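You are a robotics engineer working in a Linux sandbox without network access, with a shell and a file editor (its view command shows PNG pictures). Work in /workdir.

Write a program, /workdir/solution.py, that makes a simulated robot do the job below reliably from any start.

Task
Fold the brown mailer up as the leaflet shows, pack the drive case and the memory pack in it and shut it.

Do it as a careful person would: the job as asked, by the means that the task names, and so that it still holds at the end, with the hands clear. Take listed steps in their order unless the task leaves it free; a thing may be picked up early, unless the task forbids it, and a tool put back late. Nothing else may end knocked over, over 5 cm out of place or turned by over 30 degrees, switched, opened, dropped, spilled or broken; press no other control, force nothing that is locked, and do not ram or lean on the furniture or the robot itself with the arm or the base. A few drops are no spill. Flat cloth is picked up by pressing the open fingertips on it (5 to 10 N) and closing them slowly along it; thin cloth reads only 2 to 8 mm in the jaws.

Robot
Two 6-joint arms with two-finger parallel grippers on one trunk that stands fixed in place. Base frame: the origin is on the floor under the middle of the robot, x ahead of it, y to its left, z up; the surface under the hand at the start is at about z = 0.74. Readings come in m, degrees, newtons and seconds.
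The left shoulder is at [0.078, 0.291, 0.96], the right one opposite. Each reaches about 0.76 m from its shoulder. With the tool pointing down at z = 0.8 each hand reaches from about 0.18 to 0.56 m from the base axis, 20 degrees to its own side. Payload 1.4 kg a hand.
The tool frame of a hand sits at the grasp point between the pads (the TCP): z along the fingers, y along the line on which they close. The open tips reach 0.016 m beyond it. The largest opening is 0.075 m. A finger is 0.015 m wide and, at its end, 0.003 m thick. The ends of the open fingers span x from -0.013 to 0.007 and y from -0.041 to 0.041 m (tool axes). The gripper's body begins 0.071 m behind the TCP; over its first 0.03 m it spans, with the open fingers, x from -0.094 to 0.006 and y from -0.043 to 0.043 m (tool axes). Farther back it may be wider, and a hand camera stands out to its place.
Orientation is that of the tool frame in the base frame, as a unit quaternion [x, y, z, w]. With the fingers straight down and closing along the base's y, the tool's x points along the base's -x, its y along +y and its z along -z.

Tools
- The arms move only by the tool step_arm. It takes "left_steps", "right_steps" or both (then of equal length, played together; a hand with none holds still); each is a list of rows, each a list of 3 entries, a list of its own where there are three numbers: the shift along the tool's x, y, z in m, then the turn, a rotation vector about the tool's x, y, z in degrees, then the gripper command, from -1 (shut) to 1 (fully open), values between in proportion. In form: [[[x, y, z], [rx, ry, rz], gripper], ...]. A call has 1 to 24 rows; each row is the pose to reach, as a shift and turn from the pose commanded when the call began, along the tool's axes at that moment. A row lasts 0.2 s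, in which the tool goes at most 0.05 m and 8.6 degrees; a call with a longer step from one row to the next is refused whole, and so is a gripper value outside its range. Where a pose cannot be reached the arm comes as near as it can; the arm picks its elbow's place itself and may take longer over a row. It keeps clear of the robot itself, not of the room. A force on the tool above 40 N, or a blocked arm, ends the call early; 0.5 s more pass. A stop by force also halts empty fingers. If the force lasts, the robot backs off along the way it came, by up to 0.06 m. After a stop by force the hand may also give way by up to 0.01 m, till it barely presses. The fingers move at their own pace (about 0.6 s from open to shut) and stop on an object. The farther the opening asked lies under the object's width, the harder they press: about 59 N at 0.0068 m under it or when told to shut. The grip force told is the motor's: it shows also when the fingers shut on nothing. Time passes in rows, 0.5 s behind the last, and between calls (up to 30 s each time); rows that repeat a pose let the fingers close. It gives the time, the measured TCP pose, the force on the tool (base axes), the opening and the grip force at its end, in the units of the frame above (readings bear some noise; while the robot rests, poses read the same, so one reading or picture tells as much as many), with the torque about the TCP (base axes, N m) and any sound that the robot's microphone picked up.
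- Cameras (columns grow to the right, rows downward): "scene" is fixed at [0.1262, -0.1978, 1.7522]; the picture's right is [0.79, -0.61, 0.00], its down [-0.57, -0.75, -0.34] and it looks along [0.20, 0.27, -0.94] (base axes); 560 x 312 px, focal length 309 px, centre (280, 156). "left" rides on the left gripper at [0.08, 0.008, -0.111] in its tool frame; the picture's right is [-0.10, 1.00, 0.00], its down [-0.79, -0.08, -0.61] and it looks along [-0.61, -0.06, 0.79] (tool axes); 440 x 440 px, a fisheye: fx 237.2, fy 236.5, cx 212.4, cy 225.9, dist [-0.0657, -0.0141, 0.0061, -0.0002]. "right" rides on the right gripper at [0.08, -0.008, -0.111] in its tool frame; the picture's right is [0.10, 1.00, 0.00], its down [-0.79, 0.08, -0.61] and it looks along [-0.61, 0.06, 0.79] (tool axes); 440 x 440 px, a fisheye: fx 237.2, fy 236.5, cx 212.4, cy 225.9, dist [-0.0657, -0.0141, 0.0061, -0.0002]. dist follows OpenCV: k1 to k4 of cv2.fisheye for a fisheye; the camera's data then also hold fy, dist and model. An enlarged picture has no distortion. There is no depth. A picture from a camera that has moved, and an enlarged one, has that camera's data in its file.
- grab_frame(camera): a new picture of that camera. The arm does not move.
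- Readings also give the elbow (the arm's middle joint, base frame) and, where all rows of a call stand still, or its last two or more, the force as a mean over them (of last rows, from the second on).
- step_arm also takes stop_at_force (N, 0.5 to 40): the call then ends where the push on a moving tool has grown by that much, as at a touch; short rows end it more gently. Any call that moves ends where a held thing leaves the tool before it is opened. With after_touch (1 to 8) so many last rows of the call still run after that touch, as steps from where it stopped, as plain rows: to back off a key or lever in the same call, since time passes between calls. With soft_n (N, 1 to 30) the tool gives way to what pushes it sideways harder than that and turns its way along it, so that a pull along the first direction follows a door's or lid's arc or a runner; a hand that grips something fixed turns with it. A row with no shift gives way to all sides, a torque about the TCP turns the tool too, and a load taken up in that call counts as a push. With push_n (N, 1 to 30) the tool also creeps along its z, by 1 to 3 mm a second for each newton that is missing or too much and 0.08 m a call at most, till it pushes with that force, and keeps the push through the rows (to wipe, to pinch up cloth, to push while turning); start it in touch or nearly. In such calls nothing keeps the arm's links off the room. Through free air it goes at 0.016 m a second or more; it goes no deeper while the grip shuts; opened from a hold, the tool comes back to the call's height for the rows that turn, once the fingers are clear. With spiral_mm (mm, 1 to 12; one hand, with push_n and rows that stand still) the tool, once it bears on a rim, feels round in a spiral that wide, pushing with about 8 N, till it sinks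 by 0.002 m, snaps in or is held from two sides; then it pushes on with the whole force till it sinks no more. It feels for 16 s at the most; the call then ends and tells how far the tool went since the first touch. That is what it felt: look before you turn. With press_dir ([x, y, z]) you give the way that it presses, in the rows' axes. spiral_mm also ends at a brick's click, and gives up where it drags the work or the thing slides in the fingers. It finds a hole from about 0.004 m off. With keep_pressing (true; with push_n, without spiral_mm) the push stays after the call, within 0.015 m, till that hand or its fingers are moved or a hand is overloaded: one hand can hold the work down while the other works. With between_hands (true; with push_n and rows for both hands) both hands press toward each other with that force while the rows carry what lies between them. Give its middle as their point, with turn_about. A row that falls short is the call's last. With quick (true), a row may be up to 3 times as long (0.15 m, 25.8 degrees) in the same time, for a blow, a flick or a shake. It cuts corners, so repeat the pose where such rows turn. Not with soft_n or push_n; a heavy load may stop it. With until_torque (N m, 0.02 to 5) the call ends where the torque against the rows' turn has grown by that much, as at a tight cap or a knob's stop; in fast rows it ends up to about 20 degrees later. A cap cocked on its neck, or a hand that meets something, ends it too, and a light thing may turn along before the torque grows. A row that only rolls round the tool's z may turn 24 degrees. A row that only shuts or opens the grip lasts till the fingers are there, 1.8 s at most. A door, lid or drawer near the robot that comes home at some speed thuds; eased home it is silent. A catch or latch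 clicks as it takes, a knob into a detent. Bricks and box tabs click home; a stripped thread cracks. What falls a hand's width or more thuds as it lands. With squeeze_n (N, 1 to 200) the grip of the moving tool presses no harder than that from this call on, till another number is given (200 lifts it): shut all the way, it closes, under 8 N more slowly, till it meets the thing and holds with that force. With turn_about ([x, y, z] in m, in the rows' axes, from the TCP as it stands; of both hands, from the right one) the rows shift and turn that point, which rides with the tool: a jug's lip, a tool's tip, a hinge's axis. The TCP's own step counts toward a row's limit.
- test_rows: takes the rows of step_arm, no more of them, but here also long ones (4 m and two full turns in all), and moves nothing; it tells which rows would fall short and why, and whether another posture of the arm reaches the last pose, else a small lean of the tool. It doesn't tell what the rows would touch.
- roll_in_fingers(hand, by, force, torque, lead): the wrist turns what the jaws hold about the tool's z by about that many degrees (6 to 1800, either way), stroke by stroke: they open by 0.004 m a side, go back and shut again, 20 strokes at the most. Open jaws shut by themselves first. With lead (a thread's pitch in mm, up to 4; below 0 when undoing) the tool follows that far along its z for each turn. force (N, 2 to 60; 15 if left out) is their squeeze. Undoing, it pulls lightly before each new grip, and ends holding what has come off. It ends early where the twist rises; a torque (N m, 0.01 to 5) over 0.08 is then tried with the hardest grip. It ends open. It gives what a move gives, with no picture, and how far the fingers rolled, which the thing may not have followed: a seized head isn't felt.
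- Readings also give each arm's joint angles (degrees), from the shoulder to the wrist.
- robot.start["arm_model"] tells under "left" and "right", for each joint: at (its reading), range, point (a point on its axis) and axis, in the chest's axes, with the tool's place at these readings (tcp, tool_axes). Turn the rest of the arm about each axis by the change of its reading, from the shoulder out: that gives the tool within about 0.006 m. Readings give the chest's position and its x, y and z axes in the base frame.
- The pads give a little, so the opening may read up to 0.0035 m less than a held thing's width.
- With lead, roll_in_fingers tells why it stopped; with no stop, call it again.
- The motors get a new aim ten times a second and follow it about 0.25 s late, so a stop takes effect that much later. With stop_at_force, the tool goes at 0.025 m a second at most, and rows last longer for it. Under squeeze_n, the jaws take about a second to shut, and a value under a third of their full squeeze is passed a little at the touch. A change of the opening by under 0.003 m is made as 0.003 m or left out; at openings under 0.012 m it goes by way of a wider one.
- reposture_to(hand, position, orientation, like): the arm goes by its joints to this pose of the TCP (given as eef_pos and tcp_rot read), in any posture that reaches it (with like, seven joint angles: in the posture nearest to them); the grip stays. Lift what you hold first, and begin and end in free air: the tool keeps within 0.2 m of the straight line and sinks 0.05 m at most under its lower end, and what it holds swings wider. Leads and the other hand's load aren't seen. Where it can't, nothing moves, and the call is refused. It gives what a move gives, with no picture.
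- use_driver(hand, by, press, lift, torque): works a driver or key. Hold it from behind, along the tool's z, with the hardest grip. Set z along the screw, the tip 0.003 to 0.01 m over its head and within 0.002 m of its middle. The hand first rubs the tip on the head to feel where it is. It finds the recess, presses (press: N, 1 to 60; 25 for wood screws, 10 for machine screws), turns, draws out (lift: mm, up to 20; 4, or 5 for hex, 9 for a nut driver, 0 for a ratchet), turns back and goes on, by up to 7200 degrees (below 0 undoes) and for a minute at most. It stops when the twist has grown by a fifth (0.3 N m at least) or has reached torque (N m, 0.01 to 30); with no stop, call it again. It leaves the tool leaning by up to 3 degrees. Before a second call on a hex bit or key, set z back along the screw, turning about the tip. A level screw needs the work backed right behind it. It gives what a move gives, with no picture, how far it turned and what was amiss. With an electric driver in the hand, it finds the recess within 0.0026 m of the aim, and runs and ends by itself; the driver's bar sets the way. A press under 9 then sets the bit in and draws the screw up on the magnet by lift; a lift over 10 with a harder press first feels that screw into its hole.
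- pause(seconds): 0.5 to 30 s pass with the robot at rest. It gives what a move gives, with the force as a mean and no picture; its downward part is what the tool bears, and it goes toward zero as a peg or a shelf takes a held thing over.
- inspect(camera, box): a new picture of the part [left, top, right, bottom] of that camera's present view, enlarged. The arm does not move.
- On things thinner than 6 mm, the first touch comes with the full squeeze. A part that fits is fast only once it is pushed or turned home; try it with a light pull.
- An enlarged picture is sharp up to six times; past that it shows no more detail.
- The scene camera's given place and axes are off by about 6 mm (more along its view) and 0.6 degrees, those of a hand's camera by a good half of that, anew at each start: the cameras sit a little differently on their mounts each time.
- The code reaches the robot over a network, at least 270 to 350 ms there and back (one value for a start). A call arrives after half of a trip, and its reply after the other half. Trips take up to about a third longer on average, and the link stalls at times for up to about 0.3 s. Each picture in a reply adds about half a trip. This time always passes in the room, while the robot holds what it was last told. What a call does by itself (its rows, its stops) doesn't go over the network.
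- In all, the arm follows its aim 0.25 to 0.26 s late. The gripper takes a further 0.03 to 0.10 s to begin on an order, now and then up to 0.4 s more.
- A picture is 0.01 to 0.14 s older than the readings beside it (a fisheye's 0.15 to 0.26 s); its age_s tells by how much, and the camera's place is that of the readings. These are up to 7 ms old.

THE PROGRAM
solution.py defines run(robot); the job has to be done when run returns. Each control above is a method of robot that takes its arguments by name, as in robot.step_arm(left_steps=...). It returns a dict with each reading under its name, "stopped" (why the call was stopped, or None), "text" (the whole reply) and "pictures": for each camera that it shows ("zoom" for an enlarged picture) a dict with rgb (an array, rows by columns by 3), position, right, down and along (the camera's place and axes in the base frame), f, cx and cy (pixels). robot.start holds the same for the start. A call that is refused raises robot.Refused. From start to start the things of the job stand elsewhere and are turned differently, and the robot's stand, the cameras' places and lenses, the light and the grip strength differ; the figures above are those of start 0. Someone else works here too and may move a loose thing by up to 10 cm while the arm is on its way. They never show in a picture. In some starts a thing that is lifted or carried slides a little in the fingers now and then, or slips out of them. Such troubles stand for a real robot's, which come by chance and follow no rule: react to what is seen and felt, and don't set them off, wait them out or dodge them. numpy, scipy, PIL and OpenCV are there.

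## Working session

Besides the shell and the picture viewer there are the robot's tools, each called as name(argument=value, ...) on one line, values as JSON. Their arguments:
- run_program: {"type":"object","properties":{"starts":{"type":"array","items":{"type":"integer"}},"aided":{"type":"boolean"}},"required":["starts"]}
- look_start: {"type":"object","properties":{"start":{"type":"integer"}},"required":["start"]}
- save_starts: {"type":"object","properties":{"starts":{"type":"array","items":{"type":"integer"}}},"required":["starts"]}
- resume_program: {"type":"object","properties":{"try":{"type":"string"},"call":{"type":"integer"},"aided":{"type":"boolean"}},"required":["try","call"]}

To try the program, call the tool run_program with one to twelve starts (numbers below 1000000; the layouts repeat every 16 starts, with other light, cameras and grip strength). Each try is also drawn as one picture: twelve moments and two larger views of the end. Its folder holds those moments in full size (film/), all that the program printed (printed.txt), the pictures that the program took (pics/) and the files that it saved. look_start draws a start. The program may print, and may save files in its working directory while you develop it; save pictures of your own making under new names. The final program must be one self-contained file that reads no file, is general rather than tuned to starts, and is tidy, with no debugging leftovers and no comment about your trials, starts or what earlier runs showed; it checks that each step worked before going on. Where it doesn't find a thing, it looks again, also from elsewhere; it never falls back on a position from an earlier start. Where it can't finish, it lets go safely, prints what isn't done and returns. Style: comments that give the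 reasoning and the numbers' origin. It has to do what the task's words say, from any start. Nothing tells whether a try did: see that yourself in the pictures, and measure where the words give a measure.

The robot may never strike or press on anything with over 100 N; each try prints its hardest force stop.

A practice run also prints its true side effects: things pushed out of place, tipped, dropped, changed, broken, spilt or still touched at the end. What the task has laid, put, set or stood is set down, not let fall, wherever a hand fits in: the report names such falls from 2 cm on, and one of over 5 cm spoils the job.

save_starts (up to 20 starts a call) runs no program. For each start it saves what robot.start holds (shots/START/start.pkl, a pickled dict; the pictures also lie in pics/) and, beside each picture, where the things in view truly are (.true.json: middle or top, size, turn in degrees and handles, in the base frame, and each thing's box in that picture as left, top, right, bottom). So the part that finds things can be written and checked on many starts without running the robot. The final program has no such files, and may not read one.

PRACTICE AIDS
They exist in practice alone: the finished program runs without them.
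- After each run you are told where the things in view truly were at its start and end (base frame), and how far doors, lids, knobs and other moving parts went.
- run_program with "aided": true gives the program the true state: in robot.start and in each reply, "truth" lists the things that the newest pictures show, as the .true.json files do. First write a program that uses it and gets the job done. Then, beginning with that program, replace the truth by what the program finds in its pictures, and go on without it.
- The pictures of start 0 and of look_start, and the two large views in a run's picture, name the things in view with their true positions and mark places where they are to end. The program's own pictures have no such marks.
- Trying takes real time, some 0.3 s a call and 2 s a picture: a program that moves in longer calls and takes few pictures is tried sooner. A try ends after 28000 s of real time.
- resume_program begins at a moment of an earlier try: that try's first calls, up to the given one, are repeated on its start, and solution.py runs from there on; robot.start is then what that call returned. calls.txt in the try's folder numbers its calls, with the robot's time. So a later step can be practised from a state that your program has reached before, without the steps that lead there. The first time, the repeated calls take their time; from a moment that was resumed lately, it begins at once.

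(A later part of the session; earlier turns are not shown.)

```bash
cd /workdir && cat dev/src/40_mailer.py dev/src/44_survey.py dev/src/46_fit.py
```

```text
# ------------------------------------------------------------------ the mailer

# The mailer's frame lies under the middle of its floor: x toward the lid, y to the left, z up.
# Sizes were measured on rectified pictures of the flat blank.
THICK = 2.8


def mirrored(half):
    return half + [(x, -y) for x, y in reversed(half)]


def make_panels():
    """name: (parent, a point of the crease, the crease's axis, outline in the flat blank)."""
    ear = [(57.3, 90), (57.3, 135.8), (61.2, 139.8), (97, 139.8), (111.2, 114.8), (112.7, 90)]
    panels = {
        "floor": (None, None, -Y, mirrored([(-54, 93), (54, 93)])),
        "front": ("floor", (-54, 0), Y, mirrored(
            [(-104, 1), (-105.5, 5.5), (-109.5, 9.5), (-115, 11), (-115, 90.2), (-54, 90.2)])),
        "back": ("floor", (54, 0), -Y, mirrored([(54, 90.2), (115.2, 90.2)])),
        "lid": ("back", (115.2, 0), -Y, mirrored([(115.2, 82.3), (219.5, 82.3)])),
        "flap": ("lid", (219.5, 0), -Y, mirrored(
            [(219.5, 77.3), (252, 77.3), (260, 75.7), (267.6, 70.5), (272, 63.3), (273.7, 55.5)])),
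    }
    for s in (1, -1):
        for name, parent, y, outline in (
                ("front ear", "front", 90, [(-x, y) for x, y in reversed(ear)]),
                ("back ear", "back", 90, ear),
                ("outer", "floor", 93, [(-55.4, 93), (-55.4, 154.4), (55.4, 154.4), (55.4, 93)]),
                ("top", ("outer", s), 154.2, [(-51.3, 154.2), (-51, 161), (51, 161), (51.3, 154.2)]),
                ("inner", ("top", s), 161, [(-51, 161), (-48.2, 219.8), (48.2, 219.8), (51, 161)]),
                ("wing", "lid", 82, [(118, 82), (119, 90.5), (123, 99.6), (128.4, 107.4),
                                     (136.9, 116.1), (148.6, 125.4), (162, 133.7), (194.3, 133.7),
                                     (212.7, 82)])):
            panels[name, s] = (parent, (0, s * y), s * X, [(x, s * y) for x, y in outline[::s]])
    return panels


PANELS = make_panels()


class Mailer:
    """Where the mailer lies and how far each crease is folded (degrees; 90 in the shut box)."""

    def __init__(self, place):
        self.place = np.array(place, float)         # x, y, and the turn about z in degrees
        self.fold = dict.fromkeys(PANELS, 0.0)
        self.pivot = -54.0      # the floor's own "fold" is its tilt about the line x = pivot

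    @property
    def frame(self):
        return on_table(*self.place)

    def hand(self, side, at, heading, lean=0.0, toward=0.0, point=(0, 0, TIP), roll=0.0):
        """As hand(), in the mailer's frame and with the tool's `point` at `at`.

        The figures are those for the left side; on the right (side -1) all is mirrored.
        """
        T = pose(np.multiply(at, (1, side, 1)), rot(-Y, roll)) @ hand(0 * Z, side * heading, lean, side * toward)
        return self.frame @ T @ pose(TIP * Z - np.multiply(point, (1, side, 1)))

    def panel_poses(self, changes=None, frame=None):
        """For each panel, the pose that takes points of the flat blank to where they are now."""
        fold = {**self.fold, **(changes or {})}
        poses, base = {}, self.frame if frame is None else frame
        for name, (parent, at, axis, _) in PANELS.items():
            R = spin(axis * fold[name] * DEG)
            at = np.array([*at, THICK / 2]) if parent else self.pivot * X
            poses[name] = poses.get(parent, base) @ pose(at - R @ at, R)
        return poses

    def points(self):
        """Points all over the card as it stands."""
        return np.concatenate([apply(T, SHEETS[name]) for name, T in self.panel_poses().items()])


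def sheet_points(outline, step=7.0):
    corners = np.float32(outline)
    filling = [p for p in grid(*zip(corners.min(0), corners.max(0)), step=step)
               if cv2.pointPolygonTest(corners, tuple(map(float, p)), False) > 0]
    P = np.array([*filling, *along_edges([outline + outline[:1]], step)[0]])
    return np.c_[P, np.full(len(P), THICK / 2)]


SHEETS = {name: sheet_points(panel[3]) for name, panel in PANELS.items()}


def rim_samples(step=4.0):
    """Points on the flat blank's rim, the way the rim runs there, and its outward normal."""
    solids = [np.float32(p[3]) for p in PANELS.values()]
    points, ways = along_edges([p[3] + p[3][:1] for p in PANELS.values()], step)
    out = np.c_[-ways[:, 1], ways[:, 0]]
    free = [all(cv2.pointPolygonTest(s, tuple(p + n * d), False) < 0 for s in solids for d in (1, 4))
            for p, n in zip(points, out)]
    return tuple(np.c_[a[free], np.zeros(sum(free))] for a in (points, ways, out))


RIM = rim_samples()
POSE_STEPS = np.r_[[1e-2] * 3, [1e-4] * 3]


def rim_targets(view, camera, reach):
    """Rim points of the flat blank, seen from `camera` in its frame, and the edges found."""
    P, way, out = RIM
    turned_away = ((camera[:3, 3] - P) * out).sum(1) < 0    # then the upper corner is the outline
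    P = P + np.outer(turned_away * THICK, Z)
    uv, n = view.across(P, way, out, camera)
    shift, found = card_edges(view, uv, n, reach)
    return P[found], n[found], ((uv * n).sum(1) + shift)[found]


def camera_from_blank(view, camera, reaches=(24, 16, 10, 6, 4, 3, 3)):
    """The camera's pose in the flat blank's frame, its information matrix, and the fit's count."""
    info, count = np.zeros((6, 6)), 0
    for reach in reaches:
        P, n, target = rim_targets(view, camera, reach)
        if len(P) < 30:
            return camera, info, 0
        x, info, r = solve_robust(
            lambda x: (view.project(P, camera @ twist(x)) * n).sum(1) - target, np.zeros(6),
            POSE_STEPS, (np.zeros(6), np.r_[[8] * 3, [4 * DEG] * 3]), max(0.5, reach / 6), 3)
        camera, count = camera @ twist(x), int((np.abs(r) < 0.7).sum())
    return camera, info, count


def finger_outline():
    """Points on the outline of the open fingers, as the hand's own camera sees it (tool frame)."""
    lines = (((6.1, 2.45, 13), (6.1, 6.35, -9), 6, Y), ((6.1, 8.65, -16), (6.1, 20.8, -45), 6, Y),
             ((-13.1, 0, 9), (-35.9, 0, -25), 10, -Y), ((6.1, 0.8, 15.5), (6.1, 1.2, 15.5), 3, Z))
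    rows = [(p * (1, s, 1), unit(np.subtract(b, a)) * (1, s, 1), out * (1, s, 1))
            for s in (1, -1) for a, b, n, out in lines for p in np.linspace(a, b, n) + 38.1 * Y]
    return tuple(np.array(column) for column in zip(*rows))


def seat_from_fingers(arm, views):
    """The camera's seat error from pictures of the wide open fingers, with its information."""
    P, way, out = finger_outline()
    x, prior = np.zeros(6), (np.zeros(6), Arm.SPREAD[Arm.SEAT])
    for reach in (12, 6, 3, 2, 2):
        uv, n = views[0].across(P, way, out, arm.mount @ twist(x))
        shifts = np.ma.array([np.ma.array(shift, mask=~found) for shift, found in
                              (finger_edges(view, uv, n, reach) for view in views)])
        shift = np.ma.median(shifts, 0)
        ok, target = ~np.ma.getmaskarray(shift), (uv * n).sum(1) + shift.filled(0)
        x, info, _ = solve_robust(
            lambda x: ((views[0].project(P, arm.mount @ twist(x)) * n).sum(1) - target)[ok],
            x, POSE_STEPS, prior, max(0.4, reach / 6))
    return x, info


def whitener(info, floor):
    """Matrix that scales a 6-vector by its uncertainty: that of `info`, plus `floor`."""
    cover = np.linalg.inv(info + np.diag(1e-4 / floor ** 2)) + np.diag(floor ** 2)
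    return np.linalg.cholesky(np.linalg.inv(cover)).T


def fit_arms(arms, sights, seats, place, place_spread):
    """Fit both arms' errors and the blank's place to sights of the flat blank.

    A sight is (arm, motor angles, ways, camera pose in the blank's frame, information).
    """
    size = len(Arm.USUAL)
    floor = np.r_[[.3] * 3, [.06 * DEG] * 3]        # what the model of the arm leaves unexplained
    rows = [(arm, q, way, arm.weight_torques(q), inv(camera), whitener(info, floor))
            for arm, q, way, camera, info in sights]

    def residual(x):
        errors = {arm: x[3 + i * size:3 + (i + 1) * size] for i, arm in enumerate(arms)}
        to_blank, r = inv(on_table(*x[:3])), []
        for arm, q, way, torque, from_seen, white in rows:
            e = errors[arm]
            D = from_seen @ to_blank @ arm.true_pose(q, way, e, torque) @ arm.camera_seat(e)
            r.append(white @ gap(np.eye(4), D))
        for arm, (seat, info) in seats.items():
            r.append(whitener(info, floor / 3) @ (errors[arm][Arm.SEAT] - seat))
        return np.concatenate(r) / 3        # so that the robust fit lets go from 3 sigma on

    spread = np.r_[place_spread, np.tile(Arm.SPREAD, len(arms))]
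    prior = np.r_[place, np.tile(Arm.USUAL, len(arms))], 3 * spread
    x = np.concatenate([place] + [arm.error for arm in arms])
    for scale in (30, 4, 1):
        x, _, r = solve_robust(lambda x: residual(x) / scale, x, spread / 100,
                               (prior[0], prior[1] * scale), 1, 1 if scale > 1 else 2)
    for i, arm in enumerate(arms):
        arm.error = x[3 + i * size:3 + (i + 1) * size]
    return x[:3], 3 * r


def place_flat(views, place, reaches=(14, 8, 4, 3)):
    """The flat blank's place from calibrated views, and how many rim points bear it out."""
    place = np.array(place, float)
    for reach in reaches:
        seen = [(v, *rim_targets(v, inv(on_table(*place)) @ v.camera, reach)) for v in views]
        place, _, r = solve_robust(
            lambda x: np.concatenate([(v.project(apply(on_table(*x), P)) * n).sum(1) - target
                                      for v, P, n, target in seen]),
            place, np.full(3, 1e-2), (place, np.array([20, 20, 10.])), max(0.7, reach / 5), 3)
    return place, int((np.abs(r) < 1.5).sum())


# ------------------------------------------------------------------ finding things on the table

class Plan:
    """A top view of a part of the table, `cell` mm to the pixel; rows go with x, columns with y."""

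    def __init__(self, middle=(520, 0), half=(440, 680), cell=4.0):
        self.cell, self.corner = cell, np.subtract(middle, half)
        self.shape = tuple(int(2 * h / cell) + 1 for h in half)
        self.xy = self.corner + cell * np.moveaxis(np.indices(self.shape), 0, 2)

    def lay(self, view, image, height=0.0):
        """What `image` of that view shows at this height over the table; zero where it is hidden."""
        P = np.c_[self.xy.reshape(-1, 2), np.full(self.shape, TABLE + height).ravel()]
        return view.sample(np.float32(image) * view.open, view.project(P)).reshape(self.shape)

    def cover(self, outlines, frame=np.eye(4)):
        """The cells inside polygons that are given in `frame`."""
        mask = np.zeros(self.shape, np.uint8)
        for outline in outlines:
            xy = apply(frame, np.c_[outline, np.zeros(len(outline))])[:, :2]
            cv2.fillPoly(mask, [np.int32(np.round((xy - self.corner)[:, ::-1] / self.cell * 16))], 1, shift=4)
        return mask > 0

    def distance(self, mask):
        """How far each cell is from the mask."""
        return cv2.distanceTransform(np.uint8(~mask), cv2.DIST_L2, 5) * self.cell

    def match(self, evidence, outlines, turns, allowed=True):
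        """Where a shape best covers evidence of +1 and is ringed by -1; the score is 1 at best."""
        radius = max(np.hypot(*np.transpose(o)).max() for o in outlines) + 20
        stencil = Plan((0, 0), [np.ceil(radius / self.cell) * self.cell] * 2, self.cell)
        scores = []
        for turn in turns:
            inside = stencil.cover(outlines, on_table(0, 0, turn))
            ring = ~inside & (stencil.distance(inside) < 14)
            template = np.float32(inside / inside.sum() - ring / ring.sum()) / 2
            scores.append(cv2.filter2D(evidence, -1, template, borderType=cv2.BORDER_CONSTANT) * allowed)
        scores = np.array(scores)
        k, i, j = np.nonzero(scores >= scores.max() - 0.015)    # the peak is flat: take its middle
        places = np.c_[self.xy[i, j], np.asarray(turns)[k]]
        best = places[scores[k, i, j].argmax()]
        off = places - best
        off[:, 2] = wrap(off[:, 2], 180)
        return best + off[np.abs(off).max(1) < 15].mean(0), scores.max()


BLANK = [panel[3] for panel in PANELS.values()]


def rectangle(x0, x1, y0, y1):
    return [(x0, y0), (x1, y0), (x1, y1), (x0, y1)]


def find_blank(view):
    """The flat blank's rough place, and the match's score."""
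    plan = Plan()
    return plan.match(plan.lay(view, 1.0 * view.card - view.mat), BLANK, range(-180, 180, 4))


class Table:
    """Where the mat ends, and where the leaflet stands on it."""

    def __init__(self, views, blank):
        self.plan = plan = Plan()
        votes = sum(plan.lay(view, view.mat) for view in views)
        green = cv2.morphologyEx(np.uint8(votes > 0.7), cv2.MORPH_OPEN, np.ones((5, 5)))
        hull = cv2.convexHull(np.float32(plan.xy[largest_blob(green | plan.cover(BLANK, blank))]))
        self.top = plan.cover([hull[:, 0]])
        self.inside = plan.distance(~self.top)
        # The leaflet is the largest patch of the top in which no camera sees the mat or the blank.
        covered = self.top & (green == 0) & (plan.distance(plan.cover(BLANK, blank)) > 8)
        leaflet = largest_blob(cv2.morphologyEx(np.uint8(covered), cv2.MORPH_OPEN, np.ones((7, 7))))
        self.leaflet = plan.distance(leaflet)
        columns = np.nonzero(leaflet.any(0))[0][::3]
        foot = plan.xy[leaflet.argmax(0)[columns], columns]
        # Its sheet rises 255 mm while it leans back by 155.
        self.points = np.concatenate([np.c_[foot + (155 * f, 0), np.full(len(foot), TABLE + 255 * f)]
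                                      for f in np.linspace(0, 1, 22)])

    def behind(self, view):
        """Where the view has the mat for its background."""
        rim = max(cv2.findContours(np.uint8(self.inside > 6), cv2.RETR_EXTERNAL, cv2.CHAIN_APPROX_NONE)[0], key=len)
        xy, mask = self.plan.xy[rim[:, 0, 1], rim[:, 0, 0]], np.zeros(view.open.shape, np.uint8)
        cv2.fillPoly(mask, [np.int32(view.project(np.c_[xy, np.full(len(xy), TABLE)]).clip(-9e3, 9e3))], 1)
        cv2.fillConvexPoly(mask, cv2.convexHull(np.int32(view.project(self.points).clip(-9e3, 9e3))), 0)
        return mask > 0

    def at(self, image, P):
        """Values of one of the plan's images under the points P."""
        cells = (np.atleast_2d(P)[:, :2] - self.plan.corner) / self.plan.cell
        return map_coordinates(image, cells.T, order=1)


def largest_blob(mask):
    _, labels, stats, _ = cv2.connectedComponentsWithStats(np.uint8(mask))
    return labels == 1 + np.argmax(np.r_[stats[1:, cv2.CC_STAT_AREA], 0])


class Item:
    """A thing to pack: its size, and its place as x, y and the direction of its long side."""

    def __init__(self, name, size, white, turn, lean, roll):
        self.name, self.size, self.white, self.place = name, np.array(size, float), white, None
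        self.turn = turn                    # of its long side in the mailer
        self.lean, self.roll = lean, roll   # of the fingers along and across it, so that the hand fits in
        self.outline = rectangle(*np.outer(size[:2], (-0.5, 0.5)).ravel())

    def points(self):
        a, b, c = self.size
        return apply(on_table(*self.place), grid((-a / 2, a / 2), (-b / 2, b / 2), (0, c), step=16))

    def evidence(self, view):
        """For each pixel, 1 if it can show the item and -1 if it shows mat or card."""
        ground = view.card | view.mat & ~view.bright
        return np.float32(np.where(ground, -1, view.bright == self.white) * (view.light > 30) * view.open)

    def contrast(self, view, image, frame):
        """How well the rim of the item's top, about the origin of `frame`, lies on edges of the picture."""
        P, way = (np.c_[a, np.zeros(len(a))] for a in along_edges([self.outline + self.outline[:1]], 2))
        way = way @ frame[:3, :3].T
        uv, n = view.across(apply(frame, P), way, cross(way, Z))
        jump = sum(np.abs(view.sample(layer, uv + n) - view.sample(layer, uv - n)) for layer in image)
        return (jump / (jump + 0.15) * view.sample(np.float32(view.open), uv)).sum()

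    def find(self, view, plan, allowed=True, level=0.0):
        """The item's place in the plan and the match's score, which is 0.7 to 0.9 where it shows well."""
        place, score = plan.match(plan.lay(view, self.evidence(view), level + 0.8 * self.size[2]),
                                  [self.outline], np.arange(-90, 90, 1.5 * plan.cell), allowed)
        # The item's sides are lost in its shadow; only the rim of its top is sharp.
        image = np.log(view.light + 20), view.brown
        for step in (1, 0.5):
            for axis in rot(Z, place[2]).T[[1, 2, 0]]:
                place = max((place + k * step * axis for k in range(-5, 6)),
                            key=lambda x: self.contrast(view, image, shifted(on_table(*x), (level + self.size[2]) * Z)))
        return place, score


# ------------------------------------------------------------------ measuring the half-folded mailer

def edge_ring(outline, step=6.0):
    """A panel's corners with points between them, on both of its faces: (2, n, 3)."""
    ring = [a + (b - a) * f for a, b in zip(np.array(outline, float), np.roll(outline, -1, 0))
            for f in steps(0, 1, step / np.linalg.norm(b - a))]
    return np.array([np.c_[ring, np.full(len(ring), z)] for z in (0, THICK)])


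RINGS = {name: edge_ring(panel[3]) for name, panel in PANELS.items()}
RING_ENDS = np.cumsum([ring.shape[1] for ring in RINGS.values()])
RING_NEXT = np.concatenate([np.roll(part, -1) for part in np.split(np.arange(RING_ENDS[-1]), RING_ENDS[:-1])])


class Outline:
    """Fits the mailer's outline to the brown in some views; x is its place and the chosen folds."""

    def __init__(self, box, views, folds, table):
        self.box, self.views, self.folds = box, views, folds
        # The floor and the leaflet's drawings are brown too, so brown counts only against the mat.
        self.evidence = [np.float32(view.open * (view.light > 30) * np.where(view.card, table.behind(view), -1))
                         for view in views]
        self.prior = np.r_[box.place, [box.fold[name] for name in folds]]

    def corners(self, x):
        """Where the panels' rings appear in each view."""
        poses = self.box.panel_poses(dict(zip(self.folds, x[3:])), on_table(*x[:3]))
        P = np.concatenate([apply(poses[name], ring) for name, ring in RINGS.items()], 1)
        return [view.project(P.reshape(-1, 3)).reshape(2, -1, 2) for view in self.views]

    @staticmethod
    def mask(view, uv):
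        mask = np.zeros(view.open.shape, np.uint8)
        for face in np.int32((uv - 0.5).clip(-3000, 3000) * 8):
            for ring in np.split(face, RING_ENDS[:-1]):
                cv2.fillPoly(mask, [ring], 1, shift=3)
        return mask

    def overlap(self, x):
        """Brown pixels inside the outline less the others; unlikely folds cost a little."""
        inside = sum(cv2.sumElems(evidence * self.mask(view, uv))[0]
                     for view, evidence, uv in zip(self.views, self.evidence, self.corners(x)))
        return inside - 3 * np.abs(x - self.prior).sum()

    def search(self, x):
        """Try one number after the other: the place in shrinking steps, a fold once over its whole range."""
        for step in (8, 8, 6, 4, 3, 2):
            for i, axis in enumerate(np.eye(len(x))):
                if i < 3:
                    offsets = np.arange(-2, 3) * step / (1 + (i == 2))
                else:
                    offsets = np.r_[0, np.arange(-24, 150, 6) - x[i]] if step == 4 else np.arange(-2, 3) * step
                x = max((x + d * axis for d in offsets), key=self.overlap)
        return x

    def search_widely(self):
        """For a mailer that has slipped or been moved: by up to 120 mm and 30 degrees."""
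        shifts = grid((-120, 120), (-120, 120), (-60, 60), step=20) * (1, 1, 0.5)
        return self.search(max(self.prior + np.pad(shifts, ((0, 0), (0, len(self.folds)))), key=self.overlap))

    def targets(self, view, evidence, uv, reach):
        """Pieces of the outline for which the picture shows an edge: face, index, normal, place."""
        mask, ahead = self.mask(view, uv), uv[:, RING_NEXT]
        middle, along = (uv + ahead) / 2, (ahead - uv)[0]
        normal = unit(along[:, ::-1] * (1, -1) + 1e-9)
        index = np.tile(np.arange(len(normal)), 2)
        normal = np.r_[normal, -normal]
        face = (middle[:, index] * normal).sum(2).argmax(0)
        at = middle[face, index]
        free = np.all([view.sample(mask, at + d * normal) == 0 for d in (2.5, 5)], 0)
        free &= (view.sample(evidence, at + 4 * normal) != 0) & (np.linalg.norm(along, axis=1)[index] > 1.5)
        face, index, normal, at = face[free], index[free], normal[free], at[free]
        offsets = np.arange(-reach - 3, reach + 3.01, 0.5)
        line = at[:, None] + offsets[None, :, None] * normal[:, None]
        card, other = (view.sample(np.float32(m & view.open), line) for m in (view.card, ~view.card & (view.light > 90)))
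        shift, found = strongest_step(view.sample(view.brown, line), (card[:, :-12] > 0.6) & (other[:, 12:] > 0.6),
                                      offsets, 0.1)
        return face[found], index[found], normal[found], ((at * normal).sum(1) + shift)[found], len(found)

    def refine(self, x):
        """Draw the outline onto the edges. Each picture may shift a little, as its camera may be off.

        Returns x, and how many pieces of the outline the edges bear out and do not bear out.
        """
        size, count = len(x), 2 * len(self.views)
        spread = np.r_[15, 15, 8, [15] * (size - 3), [0.5] * count]
        x = mean = np.r_[x, np.zeros(count)]

        def shifted_corners(x):
            return [uv + d for uv, d in zip(self.corners(x[:size]), x[size:].reshape(-1, 2))]

        def residual(x):
            return np.concatenate([((uv[face, i] + uv[face, RING_NEXT[i]]) / 2 * normal).sum(1) - target
                                   for uv, (face, i, normal, target, _) in zip(shifted_corners(x), seen)])

        for reach in (9, 5, 3):
            seen = [self.targets(*each, reach) for each in zip(self.views, self.evidence, shifted_corners(x))]
            x, info, r = solve_robust(residual, x, np.full(len(x), 0.05), (mean, spread), max(1, reach / 4), 3)
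        self.seen, self.shifts = seen, x[size:]  # dbg
        self.sigma = np.sqrt(np.diag(np.linalg.inv(info + np.diag(spread ** -2.0))))  # dbg
        hits = (np.abs(r) < 2).sum()
        return x[:size], hits, sum(part[-1] for part in seen) - hits


def fit_mailer(box, views, folds, table):
    """Set the mailer's place and the named folds from pictures."""
    outline = Outline(box, views, folds, table)
    x, hits, misses = first = outline.refine(outline.search(outline.prior))
    fits, odd = [first], np.abs(x - outline.prior) > 12
    if odd[3:].any():       # the search tends to hide a panel that does not stand against the mat
        fits += [outline.refine(np.r_[x[:3], np.where(odd, outline.prior, x)[3:]])]
    if hits < 1.5 * (misses + 20):      # of a right outline, 70 to 95 % is borne out
        fits += [outline.refine(outline.prior), outline.refine(outline.search_widely())]
    x, hits, misses = max(fits, key=lambda fit: fit[1] - fit[2] / 4)
    box.quality = (round(hits / (hits + misses + 20), 2), outline.sigma)  # dbg
    require(hits > 0.4 * (misses + 20), "the mailer was not recognised")
    box.place = x[:3]
    box.fold.update(zip(folds, x[3:]))
```

```bash
cd /workdir && cat dev/src/60_calib.py dev/sub.py dev/dry.py dev/off.py dev/tr.py; ls runs | tail -8; ls dev
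```

```text
# ------------------------------------------------------------------ calibration

def fly(rig, goals):
    """Take arms straight to poses that lie well above everything on the table."""
    rig.move({arm: [row[0] for row in swing(arm, arm.goal, arm.aim, T, 35)[0]] + [T]
              for arm, T in goals.items()})


def park(rig, *arms):
    fly(rig, {arm: hand((280, 430 * arm.side, 960), 0) for arm in arms})


def look_down(rig, arm):
    """A hand's picture of the middle of the table, from high above."""
    fly(rig, {arm: hand((340, 60 * arm.side, 940), -30 * arm.side)})
    return rig.look(arm)


def spot_blank(rig):
    """The flat blank's rough place. If the scene camera does not show it well, the hands look."""
    park(rig, *rig.arms)
    place, score = find_blank(rig.overview())
    for arm in rig.arms:
        if score < 0.55:        # a blank in full view scores 0.7 to 0.8
            place, score = max((place, score), find_blank(look_down(rig, arm)), key=lambda found: found[1])
            park(rig, arm)
    require(score > 0.4, "the flat mailer was not found")
    return place


def sight_blank(view, place, widely):
    """The camera's pose in the blank's frame, its information, and the edge points that agree."""
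    guess = inv(on_table(*place)) @ view.camera
    tilts = [(0, 0), (4, 0), (-4, 0), (0, 4), (0, -4)] if widely else [(0, 0)]
    return max((camera_from_blank(view, guess @ twist(np.array([0, 0, 0, a, b, 0]) * DEG))
                for a, b in tilts), key=lambda fit: fit[2])


def calibrate(rig, place):
    """Picture the flat blank from several postures of each arm and fit the arms' errors.

    Returns the blank's place and the pictures, with their cameras' poses set right.
    """
    sights, seats, views = [], {}, []
    middle, spread = apply(on_table(*place), (60, 0, 0)), np.array([12, 12, 1.])
    for arm in rig.arms:
        s, own = arm.side, []
        # (x and y from the blank's middle, height, heading, lean, toward), as for the left arm
        for dx, dy, z, heading, lean, toward in (
                (-90, 120, 130, -50, 0, 0), (-120, 20, 70, -10, 25, 0), (-60, 150, 60, -110, 35, -90),
                (10, 110, 70, -130, 20, -100), (-20, 30, 70, -70, 20, -30), (-130, -40, 70, 30, 30, -40),
                (-80, 80, 100, 10, 20, -100)):
            # Where the blank lies too near or too far, the posture moves toward the table's middle.
            poses = [hand(middle + f * ((430, 30 * s, TABLE) - middle) + (dx, s * dy, z + 20 * f),
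                          s * heading, lean, s * toward) for f in (0, 0.3, 0.6, 1)]
            poses = [T for T in poses if arm.angles_for(T, arm.aim)[1] < 1 and gap_to_stand(T) > 15]
            if not poses:
                print("skip", arm.name, dx, dy)  # dbg
                continue
            fly(rig, {arm: poses[0]})
            view = rig.look(arm)
            camera, info, count = sight_blank(view, place, not own)
            print(arm.name[0], count, end=' ')  # dbg
            if count > 100:
                own.append(view)
                sights.append((arm, view.q, view.way, camera, info))
                if len(own) == 1:
                    place = fit_arms(rig.arms, sights, seats, place, spread)[0]
        park(rig, arm)
        require(len(own) >= 4, "the hand's camera did not find the flat mailer")
        seats[arm] = seat_from_fingers(arm, own)
        views += own
    place, misfit = fit_arms(rig.arms, sights, seats, place, spread)
    print("calibration", place, misfit.reshape(-1, 6).std(0), np.abs(misfit).max().round(1))  # dbg
    for arm in rig.arms:
        arm.goal = arm.true_pose(arm.aim)
    for view in views:
        view.camera = view.arm.true_pose(view.q, view.way) @ view.arm.camera_seat()
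    return place, views


def confirm(rig, place):
    """Check that nobody moved the blank between the sights, and set the scene camera right by it.

    Returns that camera's pictures, with each arm in turn out of its way.
    """
    views, best = [], 120       # rim points; the whole blank gives about 300
    for arm in rig.arms:
        now, count = place_flat([look_down(rig, arm)], place)
        print('confirm', now - place, count)  # dbg
        require(count > 100 and np.hypot(*(now - place)[:2]) < 5, "the mailer was moved")
        view = rig.overview(Mailer(place).points())
        camera, _, count = sight_blank(view, place, False)
        print('scene', count, gap(stated_pose(view.lens), on_table(*place) @ camera) / np.r_[1, 1, 1, [DEG] * 3])  # dbg
        if count > best:
            best, rig.scene_fix = count, on_table(*place) @ camera @ inv(stated_pose(view.lens))
        views.append(rig.overview())
        park(rig, arm)
    return views


def survey(rig):
    """Find the blank, calibrate arms and cameras on it, and map the table."""
    for _ in range(3):
        try:
            place, views = calibrate(rig, spot_blank(rig))
            views += confirm(rig, place)
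            surveyed(place, views)  # dbg
            return Mailer(place), Table(views, on_table(*place))
        except Failed as why:
            print(f"Calibrating again: {why}.")
            for arm in rig.arms:
                arm.error = Arm.USUAL.copy()
                arm.goal = arm.true_pose(arm.aim)
    raise Failed("the arms could not be calibrated on the flat mailer")


def sub(f,a,b,n=1):
    f=f if '/' in f else __import__('glob').glob(f'/workdir/dev/src/{f}*')[0]
    s=open(f).read(); assert s.count(a)>=1,(f,a); open(f,'w').write(s.replace(a,b) if n==0 else s.replace(a,b,n))
def cut(f,a,b,new):
    """replace from the text a up to (not including) the text b (None: the end)"""
    f=f if '/' in f else __import__('glob').glob(f'/workdir/dev/src/{f}*')[0]
    s=open(f).read(); i=s.index(a); j=len(s) if b is None else s.index(b,i+1); open(f,'w').write(s[:i]+new+s[j:])
# kinematic dry run of the whole job on a saved layout
import sys,json,time
exec(open('/workdir/dev/off.py').read())
import builtins
def dry(s,parts=(0,1,2,3)):
    st=pickle.load(open(f'/workdir/shots/{s}/start.pkl','rb')); st.setdefault('text','')
    T={}
    for f in glob.glob(f'/workdir/shots/{s}/pics/*.true.json'):
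        d=json.load(open(f)); T.update({t['name']:t for t in (d['things'] if isinstance(d,dict) else d)})
    tp=lambda n,o=0:np.r_[np.array(T[n]['centre'][:2])*1000,T[n]['yaw']+o]
    class Rb:
        start=st
        def pause(**k): return None
    rig=Rig(Rb); rig.take=lambda r:None; rig.reply={}
    for a in rig.arms: a.goal=a.true_pose()
    box=Mailer(tp('brown mailer',90))
    ex,ey,eyaw,lx=LAY[s]; F=on_table(ex,ey,eyaw); p=Plan()
    table=Table.__new__(Table); table.plan=p; table.top=p.cover([rectangle(0,700,-460,460)],F); table.inside=p.distance(~table.top)
    table.leaflet=p.distance(p.cover([rectangle(lx,lx+180,-230,210)],F)); table.points=np.concatenate([apply(F,[(lx+155*f,y,255*f) for y in range(-230,211,12)]) for f in np.linspace(0,1,22)])
    items=[Item("memory pack",(84,44,17), True, 0, 30, 0),Item("drive case",(104,38,16), False, 90, 8, 14)]
    for i in items: i.place=tp(i.name); i.find=(lambda i:lambda *a:((box.place if i.place is None else i.place).copy(),1))(i)
    ws=[c(rig,box,table,items) for c in (Walls,Sides,Packing,Lid)]
    leaf=cKDTree(table.points); worst={}
    def move(paths,**o):
        f=sys._getframe(1); name=f.f_code.co_name
        if name in ('push','go','come_down','bend','steer'): name=f.f_back.f_code.co_name+'>'+name
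        for k in range(max(map(len,paths.values()))):
            for arm,path in paths.items():
                if k>=len(path): continue
                pt=path[k]; Tt,load,arm.grip=(*pt,arm.grip)[:3] if isinstance(pt,tuple) else (pt,NO_LOAD,arm.grip)
                q,miss=arm.command_for(Tt,load); arm.q=arm.aim.copy(); arm.sent=q; arm.opening=37.5*(arm.grip+1); arm.force=np.zeros(3); arm.torque=np.zeros(3)
                H=hand_points(Tt,arm.opening); oth=rig.arms[arm is rig.left]
                m=dict(miss=-miss+1,leaf=min(leaf.query(H)[0].min(),leaf.query(forearm_points(arm,arm.aim))[0].min()-38)-12,stand=gap_to_stand(arm.chain(q)[0])-2,hand=cKDTree(hand_points(oth.goal,oth.opening)).query(H)[0].min()-20)
                if name not in ('pick','set_down','shift','put','run','through'): m['item']=cKDTree(np.concatenate([[(0,0,0)]]+[i.points() for i in items if i.place is not None])).query(H)[0].min()-10
                for kk,v in m.items():
                    if v<0: key=f'{name}/{arm.name[0]}/{kk}'; worst[key]=min(worst.get(key,0),round(v))
    rig.move=move; rig.settle=lambda *a,**k:None; rig.look=lambda a:None
    park(rig,*rig.arms)
    fp=ws[0].flat_place(); P0=[i.place.copy() for i in items]
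    ws[2].clear_away(ws[0].drag_frames(fp))
    moved=[f'{i.name[:3]}->{i.place.round()}' for i,q in zip(items,P0) if np.abs(i.place-q).max()>1]
    for k in parts: ws[k].run()
    builtins.print(s,fp[0],*moved,worst)
LAY={0:(215,80,4,455),1:(250,-60,8,465),2:(272,-20,1,470),3:(222,-45,2,445),4:(278,0,7,465),5:(335,-60,-3,430),6:(240,-135,-2,465),7:(182,0,0,455),8:(352,-45,-1,465),9:(160,-110,-6,465),10:(170,25,0,460),11:(230,0,2,470),12:(305,-45,-1,470),13:(175,50,0,465),14:(150,20,2,470),15:(155,-80,-6,465)}
def require(c,m):
    if not c and ('room' in m or 'gets at' in m): builtins.print('REQ',m)
def print(*a,**k): pass
dump_item=note=keep=in_box=item_error=print
def look(self,e=None):
    self.track(); self.box.fold.update(e or {})
Work.look=look; Packing.holds=lambda *a:None
if __name__=='__main__':
    parts=[int(c) for c in sys.argv[1]]
    for s in sys.argv[2:]: dry(int(s),parts)
# offline access to the sources
import glob,pickle
exec(''.join(open(f).read() for f in sorted(glob.glob('/workdir/dev/src/[1-8]*.py')))+open('/workdir/dev/devutil.py').read())
import os,functools
from builtins import print
def offline(path,cls=Work): return restore(None,base64.b64encode(open(path,'rb').read()),cls)
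@functools.cache
def table_of(start): return offline(sorted(glob.glob(f'/workdir/runs/*_start{start}/Walls.pkl'))[-1]).table
# tr.py rundir state.pkl function [L|R|LR] : tips and forces in the box frame for the calls made inside a function
exec(open('/workdir/dev/off.py').read())
import sys,json
R,st,fn=sys.argv[1:4]; which=(sys.argv[4:] or ['LR'])[0]
w=offline(f'{R}/{st}.pkl'); F=inv(w.box.frame)
for blk in open(R+'/log.txt').read().split('\n#'):
    head,*lines=blk.split('\n')
    if f"'{fn}'" not in head or 'step_arm' not in head: continue
    r={}
    for l in lines:
        k,_,v=l.partition(': ')
        try: r[k]=json.loads(v)
        except Exception: pass
    o=[head.split()[0]]
    for a in w.rig.arms:
        if a.name[0].upper() in which:
            a.read(r); T=F@a.loaded_pose(); o+=[apply(T,TIP*Z),(F[:3,:3]@a.force).round(),round(a.opening)]
    print(*o)
081_start0
082_start0
083_start1
083_start14
083_start3
083_start7
083_start8
083_start9
a1.py
a2.py
a3.py
bodyB.pkl
build.sh
cal.pkl
cal1.py
cal2.py
cal3.py
cal4.py
cal5.py
clear.py
col.py
col2.py
devutil.py
dry.py
e1.py
e10.py
e11.py
e12.py
e13.py
e14.py
e15.py
e16.py
e17.py
e18.py
e19.py
e2.py
e20.py
e21.py
e22.py
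e23.py
e24.py
e25.py
e26.py
e27.py
e28.py
e29.py
e3.py
e30.py
e31.py
e32.py
e33.py
e34.py
e35.py
e36.py
e37.py
e38.py
e39.py
e4.py
e40.py
e5.py
e6.py
e7.py
e8.py
e9.py
edges.py
edges2.py
fit0.py
ft.py
fv.py
geo.py
it0.py
last.sh
lib0.py
mont.py
off.py
outl.py
p1.py
p10.py
p11.py
p12.py
p13.py
p14.py
p15.py
p2.py
p3.py
p4.py
p5.py
p6.py
p7.py
p8.py
p9.py
pr.sh
rect1.py
rect2.py
src
src_old
sub.py
sv1.py
sv2.py
sv3.py
sv4.py
sv5.py
sv6.py
sv7.py
tip0.py
tip1.py
tr.py
x0.py
x1.py
x2.py
x3.py
x4.py
```

```bash
cd /workdir && cat runs/083_start9/out.txt | cut -c1-190 | tail -75
```

```text
heard: click, click
   1 [-18.4  89.1  23.2] [-2.  0. 22.] topL=81 innerL=100
L19 Sides.run+16 [419.7  -1.5   0.1] err [-0.7 -0.5  0.1] front:92(+1) back:89(+1) q 0.91 | back=88
L20 Sides.run+20 [421.   -0.4  -0.2] err [ 1.3 -0.7  0.1] beR:-11 feR:-13(-0) q 0.91 | 
--- left t=485 call 238
   dwelt [ 25.8 -60.2  14.6] [-0. -1.  1.] beR=140
L21 Sides.ears+3 [419.4   0.8  -0.4] err [-0.1 -0.3  0.3] beR:83(+1) back:89 q 0.92 | beR=82
   dwelt [-24.7 -65.   25.4] [ 2. -1.  1.] feR=143
L22 Sides.ears+3 [420.4   1.1   0.2] err [-0.  -0.4  0.3] feR:79(-5) back:89 q 0.91 | feR=84
L23 Sides.run+30 [422.6   2.5   0.1] err [1.2 0.2 0.2] outerR:30(+3) q 0.87 | outerR=28 topR=9 innerR=8
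L24 Sides.close+3 [421.6   2.6   0. ] err [0.2 0.4 0.1] outerR:92(+3) q 0.91 | feR=90 beR=90 outerR=90 topR=1 innerR=1
   up [-30.9 -92.4  80.7] [-2. -0.  1.] topR=4
   0 [-35.2 -85.3  79.5] [ 1. -5.  0.] topR=16 innerR=9
   3 [-34.7 -79.9  77. ] [ 2. -5.  3.] topR=35
   6 [-34.8 -74.6  70.1] [ 1. -2.  2.] topR=65
   9 [-35.6 -73.2  60.3] [-0. -1.  4.] topR=99
   12 [-36.  -69.2  56.5] [-3. -1.  7.] innerR=15
   15 [-34.3 -73.5  49.7] [-2. -3.  7.] innerR=40
   18 [-33.5 -74.1  46.4] [-1. -1.  4.] innerR=48
   deep [-21.  -93.1  21.8] [-1.  1.  3.] innerR=53
   shut 8.5 [-19.6 -87.4  22.9] [0. 2. 3.] topR=74 innerR=106
heard: click, click
   1 [-18.8 -86.9  21.7] [ 1.  1. 20.] topR=81 innerR=100
L25 Sides.run+33 [420.8   4.4   0.2] err [-0.6  0.2  0.2]  q 0.87 | 
--- Packing t=585 call 285
L26 Packing.run+3 [421.4   1.5  -0. ] err [-0.  -0.4  0.1] lid:1 q 0.91 | 
over memory pack [ 319.8 -460.9   69.6] 0.79 [ 2.1 -0.3 -0.3]
   memory pack 42.7 [-101.4 -465.2    3.5] [-1.  0.  1.] 
L27 Packing.put+16 [421.6   1.9   0.1] err [ 0.2 -0.2  0.1]  q 0.91 | 
   over [  3.5 -27.2  28.5] [ 1.  1. -1.] 
   down [  1.8 -28.4   5.8] [-1. -1.  6.] 
L28 Packing.look_inside+4 [421.5  -2.8   0.3] err [-0.8  0.1  0. ]  q 0.76 | 
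  in box memory pack [   2.3  -51.6 -175.1] 0.751 0
  in box drive case [-116.1  295.6  -10.1] 0.748 0
inside [  2.6 -50.5   4.6] 0.82 [ 0.   0.4 -0. ]
over drive case [305.6 292.8 -10.5] 0.74 [-0.2 -0.7 -0.4]
   drive case 37.8 [-116.6  296.4    0.9] [-1.  0.  3.] 
L29 Packing.put+16 [421.8  -3.1   0.7] err [-0.4  0.   0.5]  q 0.81 | 
   over [ 8.9 28.1 27.8] [-1.  1. -0.] 
   down [ 9.8 28.1  9.6] [-1.  3.  3.] 
L30 Packing.look_inside+4 [421.4  -3.    0.5] err [-0.9  0.2  0.5]  q 0.9 | 
  in box memory pack [   2.   -51.6 -176.3] 0.751 0
  in box drive case [  8.3  24.4 -89.3] 0.751 0
inside [  9.2  22.4 -89.5] 0.75 [-0.  -1.7  0.1]
--- Lid t=711 call 365
L31 Lid.run+4 [420.2  -3.2   0.6] err [-0.4 -0.1  0.8] lid:1(+1) q 0.86 | back=90
   bent 150 148 F2.4 [ 39.5  36.3 106.5] [-3.  2. -0.] wingL=148
   dwelt 30.200000000000003 [ 40.4  37.7 106. ] [-1.  1.  1.] 
L32 Lid.run+8 [419.   -4.5   1.1] err [ 0.6 -0.3  0.5] lid:2(+2) wingL:91(+3) q 0.86 | wingL=88
   bent 110 126 F5.6 [ 40.   21.6 143.3] [ 0. -0.  4.] flap=126
   dwelt [ 37.3  23.9 139.5] [-0.  1.  3.] 
L33 Lid.run+10 [420.7  -3.2   1.3] err [-0.6  1.3  0.6] lid:3(+2) flap:72(-1) q 0.85 | flap=73
L34 Lid.run+15 [421.   -4.1   0.2] err [-1.3  0.   0.2] lid:2(+2) flap:43(-1) wingL:75(-13) q 0.86 | flap=44
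   bent 150 150 F2.6 [ 39.4 -34.7 102.4] [ 0. -2. -0.] lid=-2 flap=46 wingR=148
   dwelt 30.599999999999998 [ 38.  -35.2 102.9] [ 1. -0.  1.] 
L35 Lid.run+19 [422.1  -4.2   0.3] err [0.7 0.5 0.4] lid:1(+3) flap:46(-1) wingR:88(+0) q 0.81 | wingR=88
   [-1.9  0.5 -3.9] [ 24.5  24.5 177.1] [-0.  0.  9.] lid=8 flap=48
   [-2.7 -0.2 -5.1] [  6.7  25.2 171.3] [ 1. -2.  8.] lid=17
   [-1.6 -0.1 -5.7] [ -7.9  25.1 165. ] [-1.  0.  8.] lid=26 flap=43
   [ 2.6 -0.7 -3.1] [-24.6  25.7 153.7] [-3.  3. 10.] lid=37 flap=35
   [ 2.6 -0.7 -2.3] [-24.6  25.7 152.9] [-3.  2.  8.] 
L36 Lid.run+23 [421.1  -2.5   0.3] err [-0.3  2.2  0.4] lid:23(+4) flap:119(+64) wingL:68(-20) wingR:85(-3) q 0.88 | lid=19 flap=54
   [ 7.2 -3.2  6.7] [  5.9  18.2 157.2] [-3.  1.  0.] lid=22 flap=72
   [-4.8  2.1 -3.4] [ 12.1  12.8 143.9] [-3. -0.  1.] flap=95
   [1.7 0.7 0.2] [  7.4  14.3 125.6] [-6.  1.  1.] lid=29 flap=111
   [1.6 1.1 0.4] [  6.5  13.9 118.8] [-1. -0.  3.] flap=118
   [-4.6 -1.3  2.1] [  4.9  16.2 112.3] [ 1. -1.  1.] flap=125
   [-6.2 -0.7 -2.7] [ -3.2  15.7 106.4] [ 1. -1.  1.] lid=36 flap=128
   [-6.4 -0.2 -8.9] [-9.1 15.2 98. ] [2. 2. 4.] lid=45
   [ 4.  -0.5  0.9] [-23.3  15.6  74.4] [1. 0. 4.] lid=72 flap=116
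L37 Lid.run+25 [421.1  -3.7   0.4] err [-0.3  1.   0.5] lid:76(+4) flap:118(+2) q 0.87 | 
   bent 92 90 F4.5 [-35.1  20.   68.4] [-0.  2.  6.] lid=91 flap=88
   dwelt [-35.1  19.6  68.7] [ 0.  2. 10.] 
L38 Lid.run+28 [420.   -2.2   0.7] err [-0.6  2.1  0.4] lid:89(-2) flap:87(-1) q 0.85 | 
L39 Lid.run+33 [419.6  -3.3   0.5] err [-0.8 -0.6  0.6] lid:90 flap:86 q 0.9 | 
```

```bash
cd /workdir && grep -h -B1 " way " runs/083_*/out.txt | cut -c1-130 | head -50; cat runs/083_start7/out.txt | tail -14 | cut -c1-150; grep -h "deep\|shut" runs/083_*/out.txt | cut -c1-120
```

```text
   down [ 6.9 26.3  8.5] [-3.  2.  3.] 
      way left 4 -inf [-70 150 220]
--
   down [ 7.8 28.4  7.4] [-2.  3.  2.] 
      way left 4 -inf [-70 150 220]
L22 Sides.ears+3 [419.9   4.6   0.5] err [-1.   0.   0.2] feR:82(-2) back:88 q 0.92 | feR=84
L23 Sides.run+30 [421.8   6.    0.6] err [-0.6  1.2  0.2] outerR:31(+2) q 0.91 | outerR=28 topR=10 innerR=9
L24 Sides.close+3 [421.6   5.3   0.4] err [-0.3  0.4  0. ] outerR:93(+3) q 0.91 | feR=90 beR=90 outerR=90 topR=1 innerR=1
   up [-30.8 -90.4  82.7] [-1.  0.  1.] topR=4
   0 [-33.4 -84.2  80.7] [ 2. -5.  1.] topR=15 innerR=9
   3 [-33.3 -78.1  77.9] [ 3. -4.  4.] topR=36
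   6 [-33.3 -73.6  71.5] [ 1. -3.  4.] topR=62
   9 [-34.1 -72.4  61. ] [-1. -1.  3.] topR=96
   12 [-32.6 -70.3  56.9] [-0. -0.  4.] topR=99 innerR=16
   15 [-32.5 -72.6  50.8] [-3. -3.  7.] innerR=35
   18 [-31.  -74.4  49. ] [-2. -2.  7.] innerR=46
   deep [-19.1 -92.5  24.6] [-1.  1.  2.] innerR=52
   shut 14.7 [-19.2 -81.6  25.9] [-1. -2.  7.] topR=74 innerR=97
FAILED the side wall did not close round the ears ['run', 'close', 'roll_side']
   deep [-19.9  95.4  19.6] [-1.  1.  3.] innerL=56
   shut 8.4 [-18.1  87.7  20.3] [ 1. -2.  3.] topL=68 innerL=112
   deep [-18.6 -92.7  21.5] [-1.  0.  3.] innerR=54
   shut 8.5 [-17.5 -86.3  21.9] [1. 2. 3.] topR=74 innerR=106
   deep [-19.3  95.5  23.3] [-1.  2.  4.] 
   shut 8.7 [-18.4  89.9  23. ] [ 1. -1.  2.] topL=72 innerL=108
   deep [-20.1 -93.5  23.2] [-1. -1.  3.] innerR=53
   shut 8.7 [-20.6 -87.6  23. ] [-1.  2.  2.] topR=74 innerR=107
   deep [-19.   95.6  20.5] [0. 1. 2.] innerL=55
   shut 8.4 [-19.   88.1  22. ] [ 1. -2.  3.] topL=70 innerL=110
   deep [-19.5 -93.3  22. ] [-0.  0.  2.] innerR=53
   shut 8.4 [-17.8 -87.1  22.3] [2. 3. 2.] topR=74 innerR=107
   deep [-19.5  93.9  22. ] [-1. -0.  2.] innerL=54
   shut 8.4 [-19.7  88.1  23.4] [-0. -2.  3.] topL=70 innerL=111
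   deep [-19.1 -92.5  24.6] [-1.  1.  2.] innerR=52
   shut 14.7 [-19.2 -81.6  25.9] [-1. -2.  7.] topR=74 innerR=97
   deep [-19.9  94.5  22.2] [-1.  0.  3.] innerL=54
   shut 8.4 [-19.5  87.9  23.2] [ 2. -2.  2.] topL=70 innerL=110
   deep [-19.1 -93.8  22. ] [0. 0. 2.] innerR=52
   shut 8.4 [-17.7 -87.5  23.6] [1. 2. 4.] topR=68 innerR=112
   deep [-18.   93.3  23.4] [ 1. -0.  3.] 
   shut 8.5 [-17.6  87.   24. ] [ 1. -3.  3.] topL=70 innerL=111
   deep [-21.  -93.1  21.8] [-1.  1.  3.] innerR=53
   shut 8.5 [-19.6 -87.4  22.9] [0. 2. 3.] topR=74 innerR=106
```

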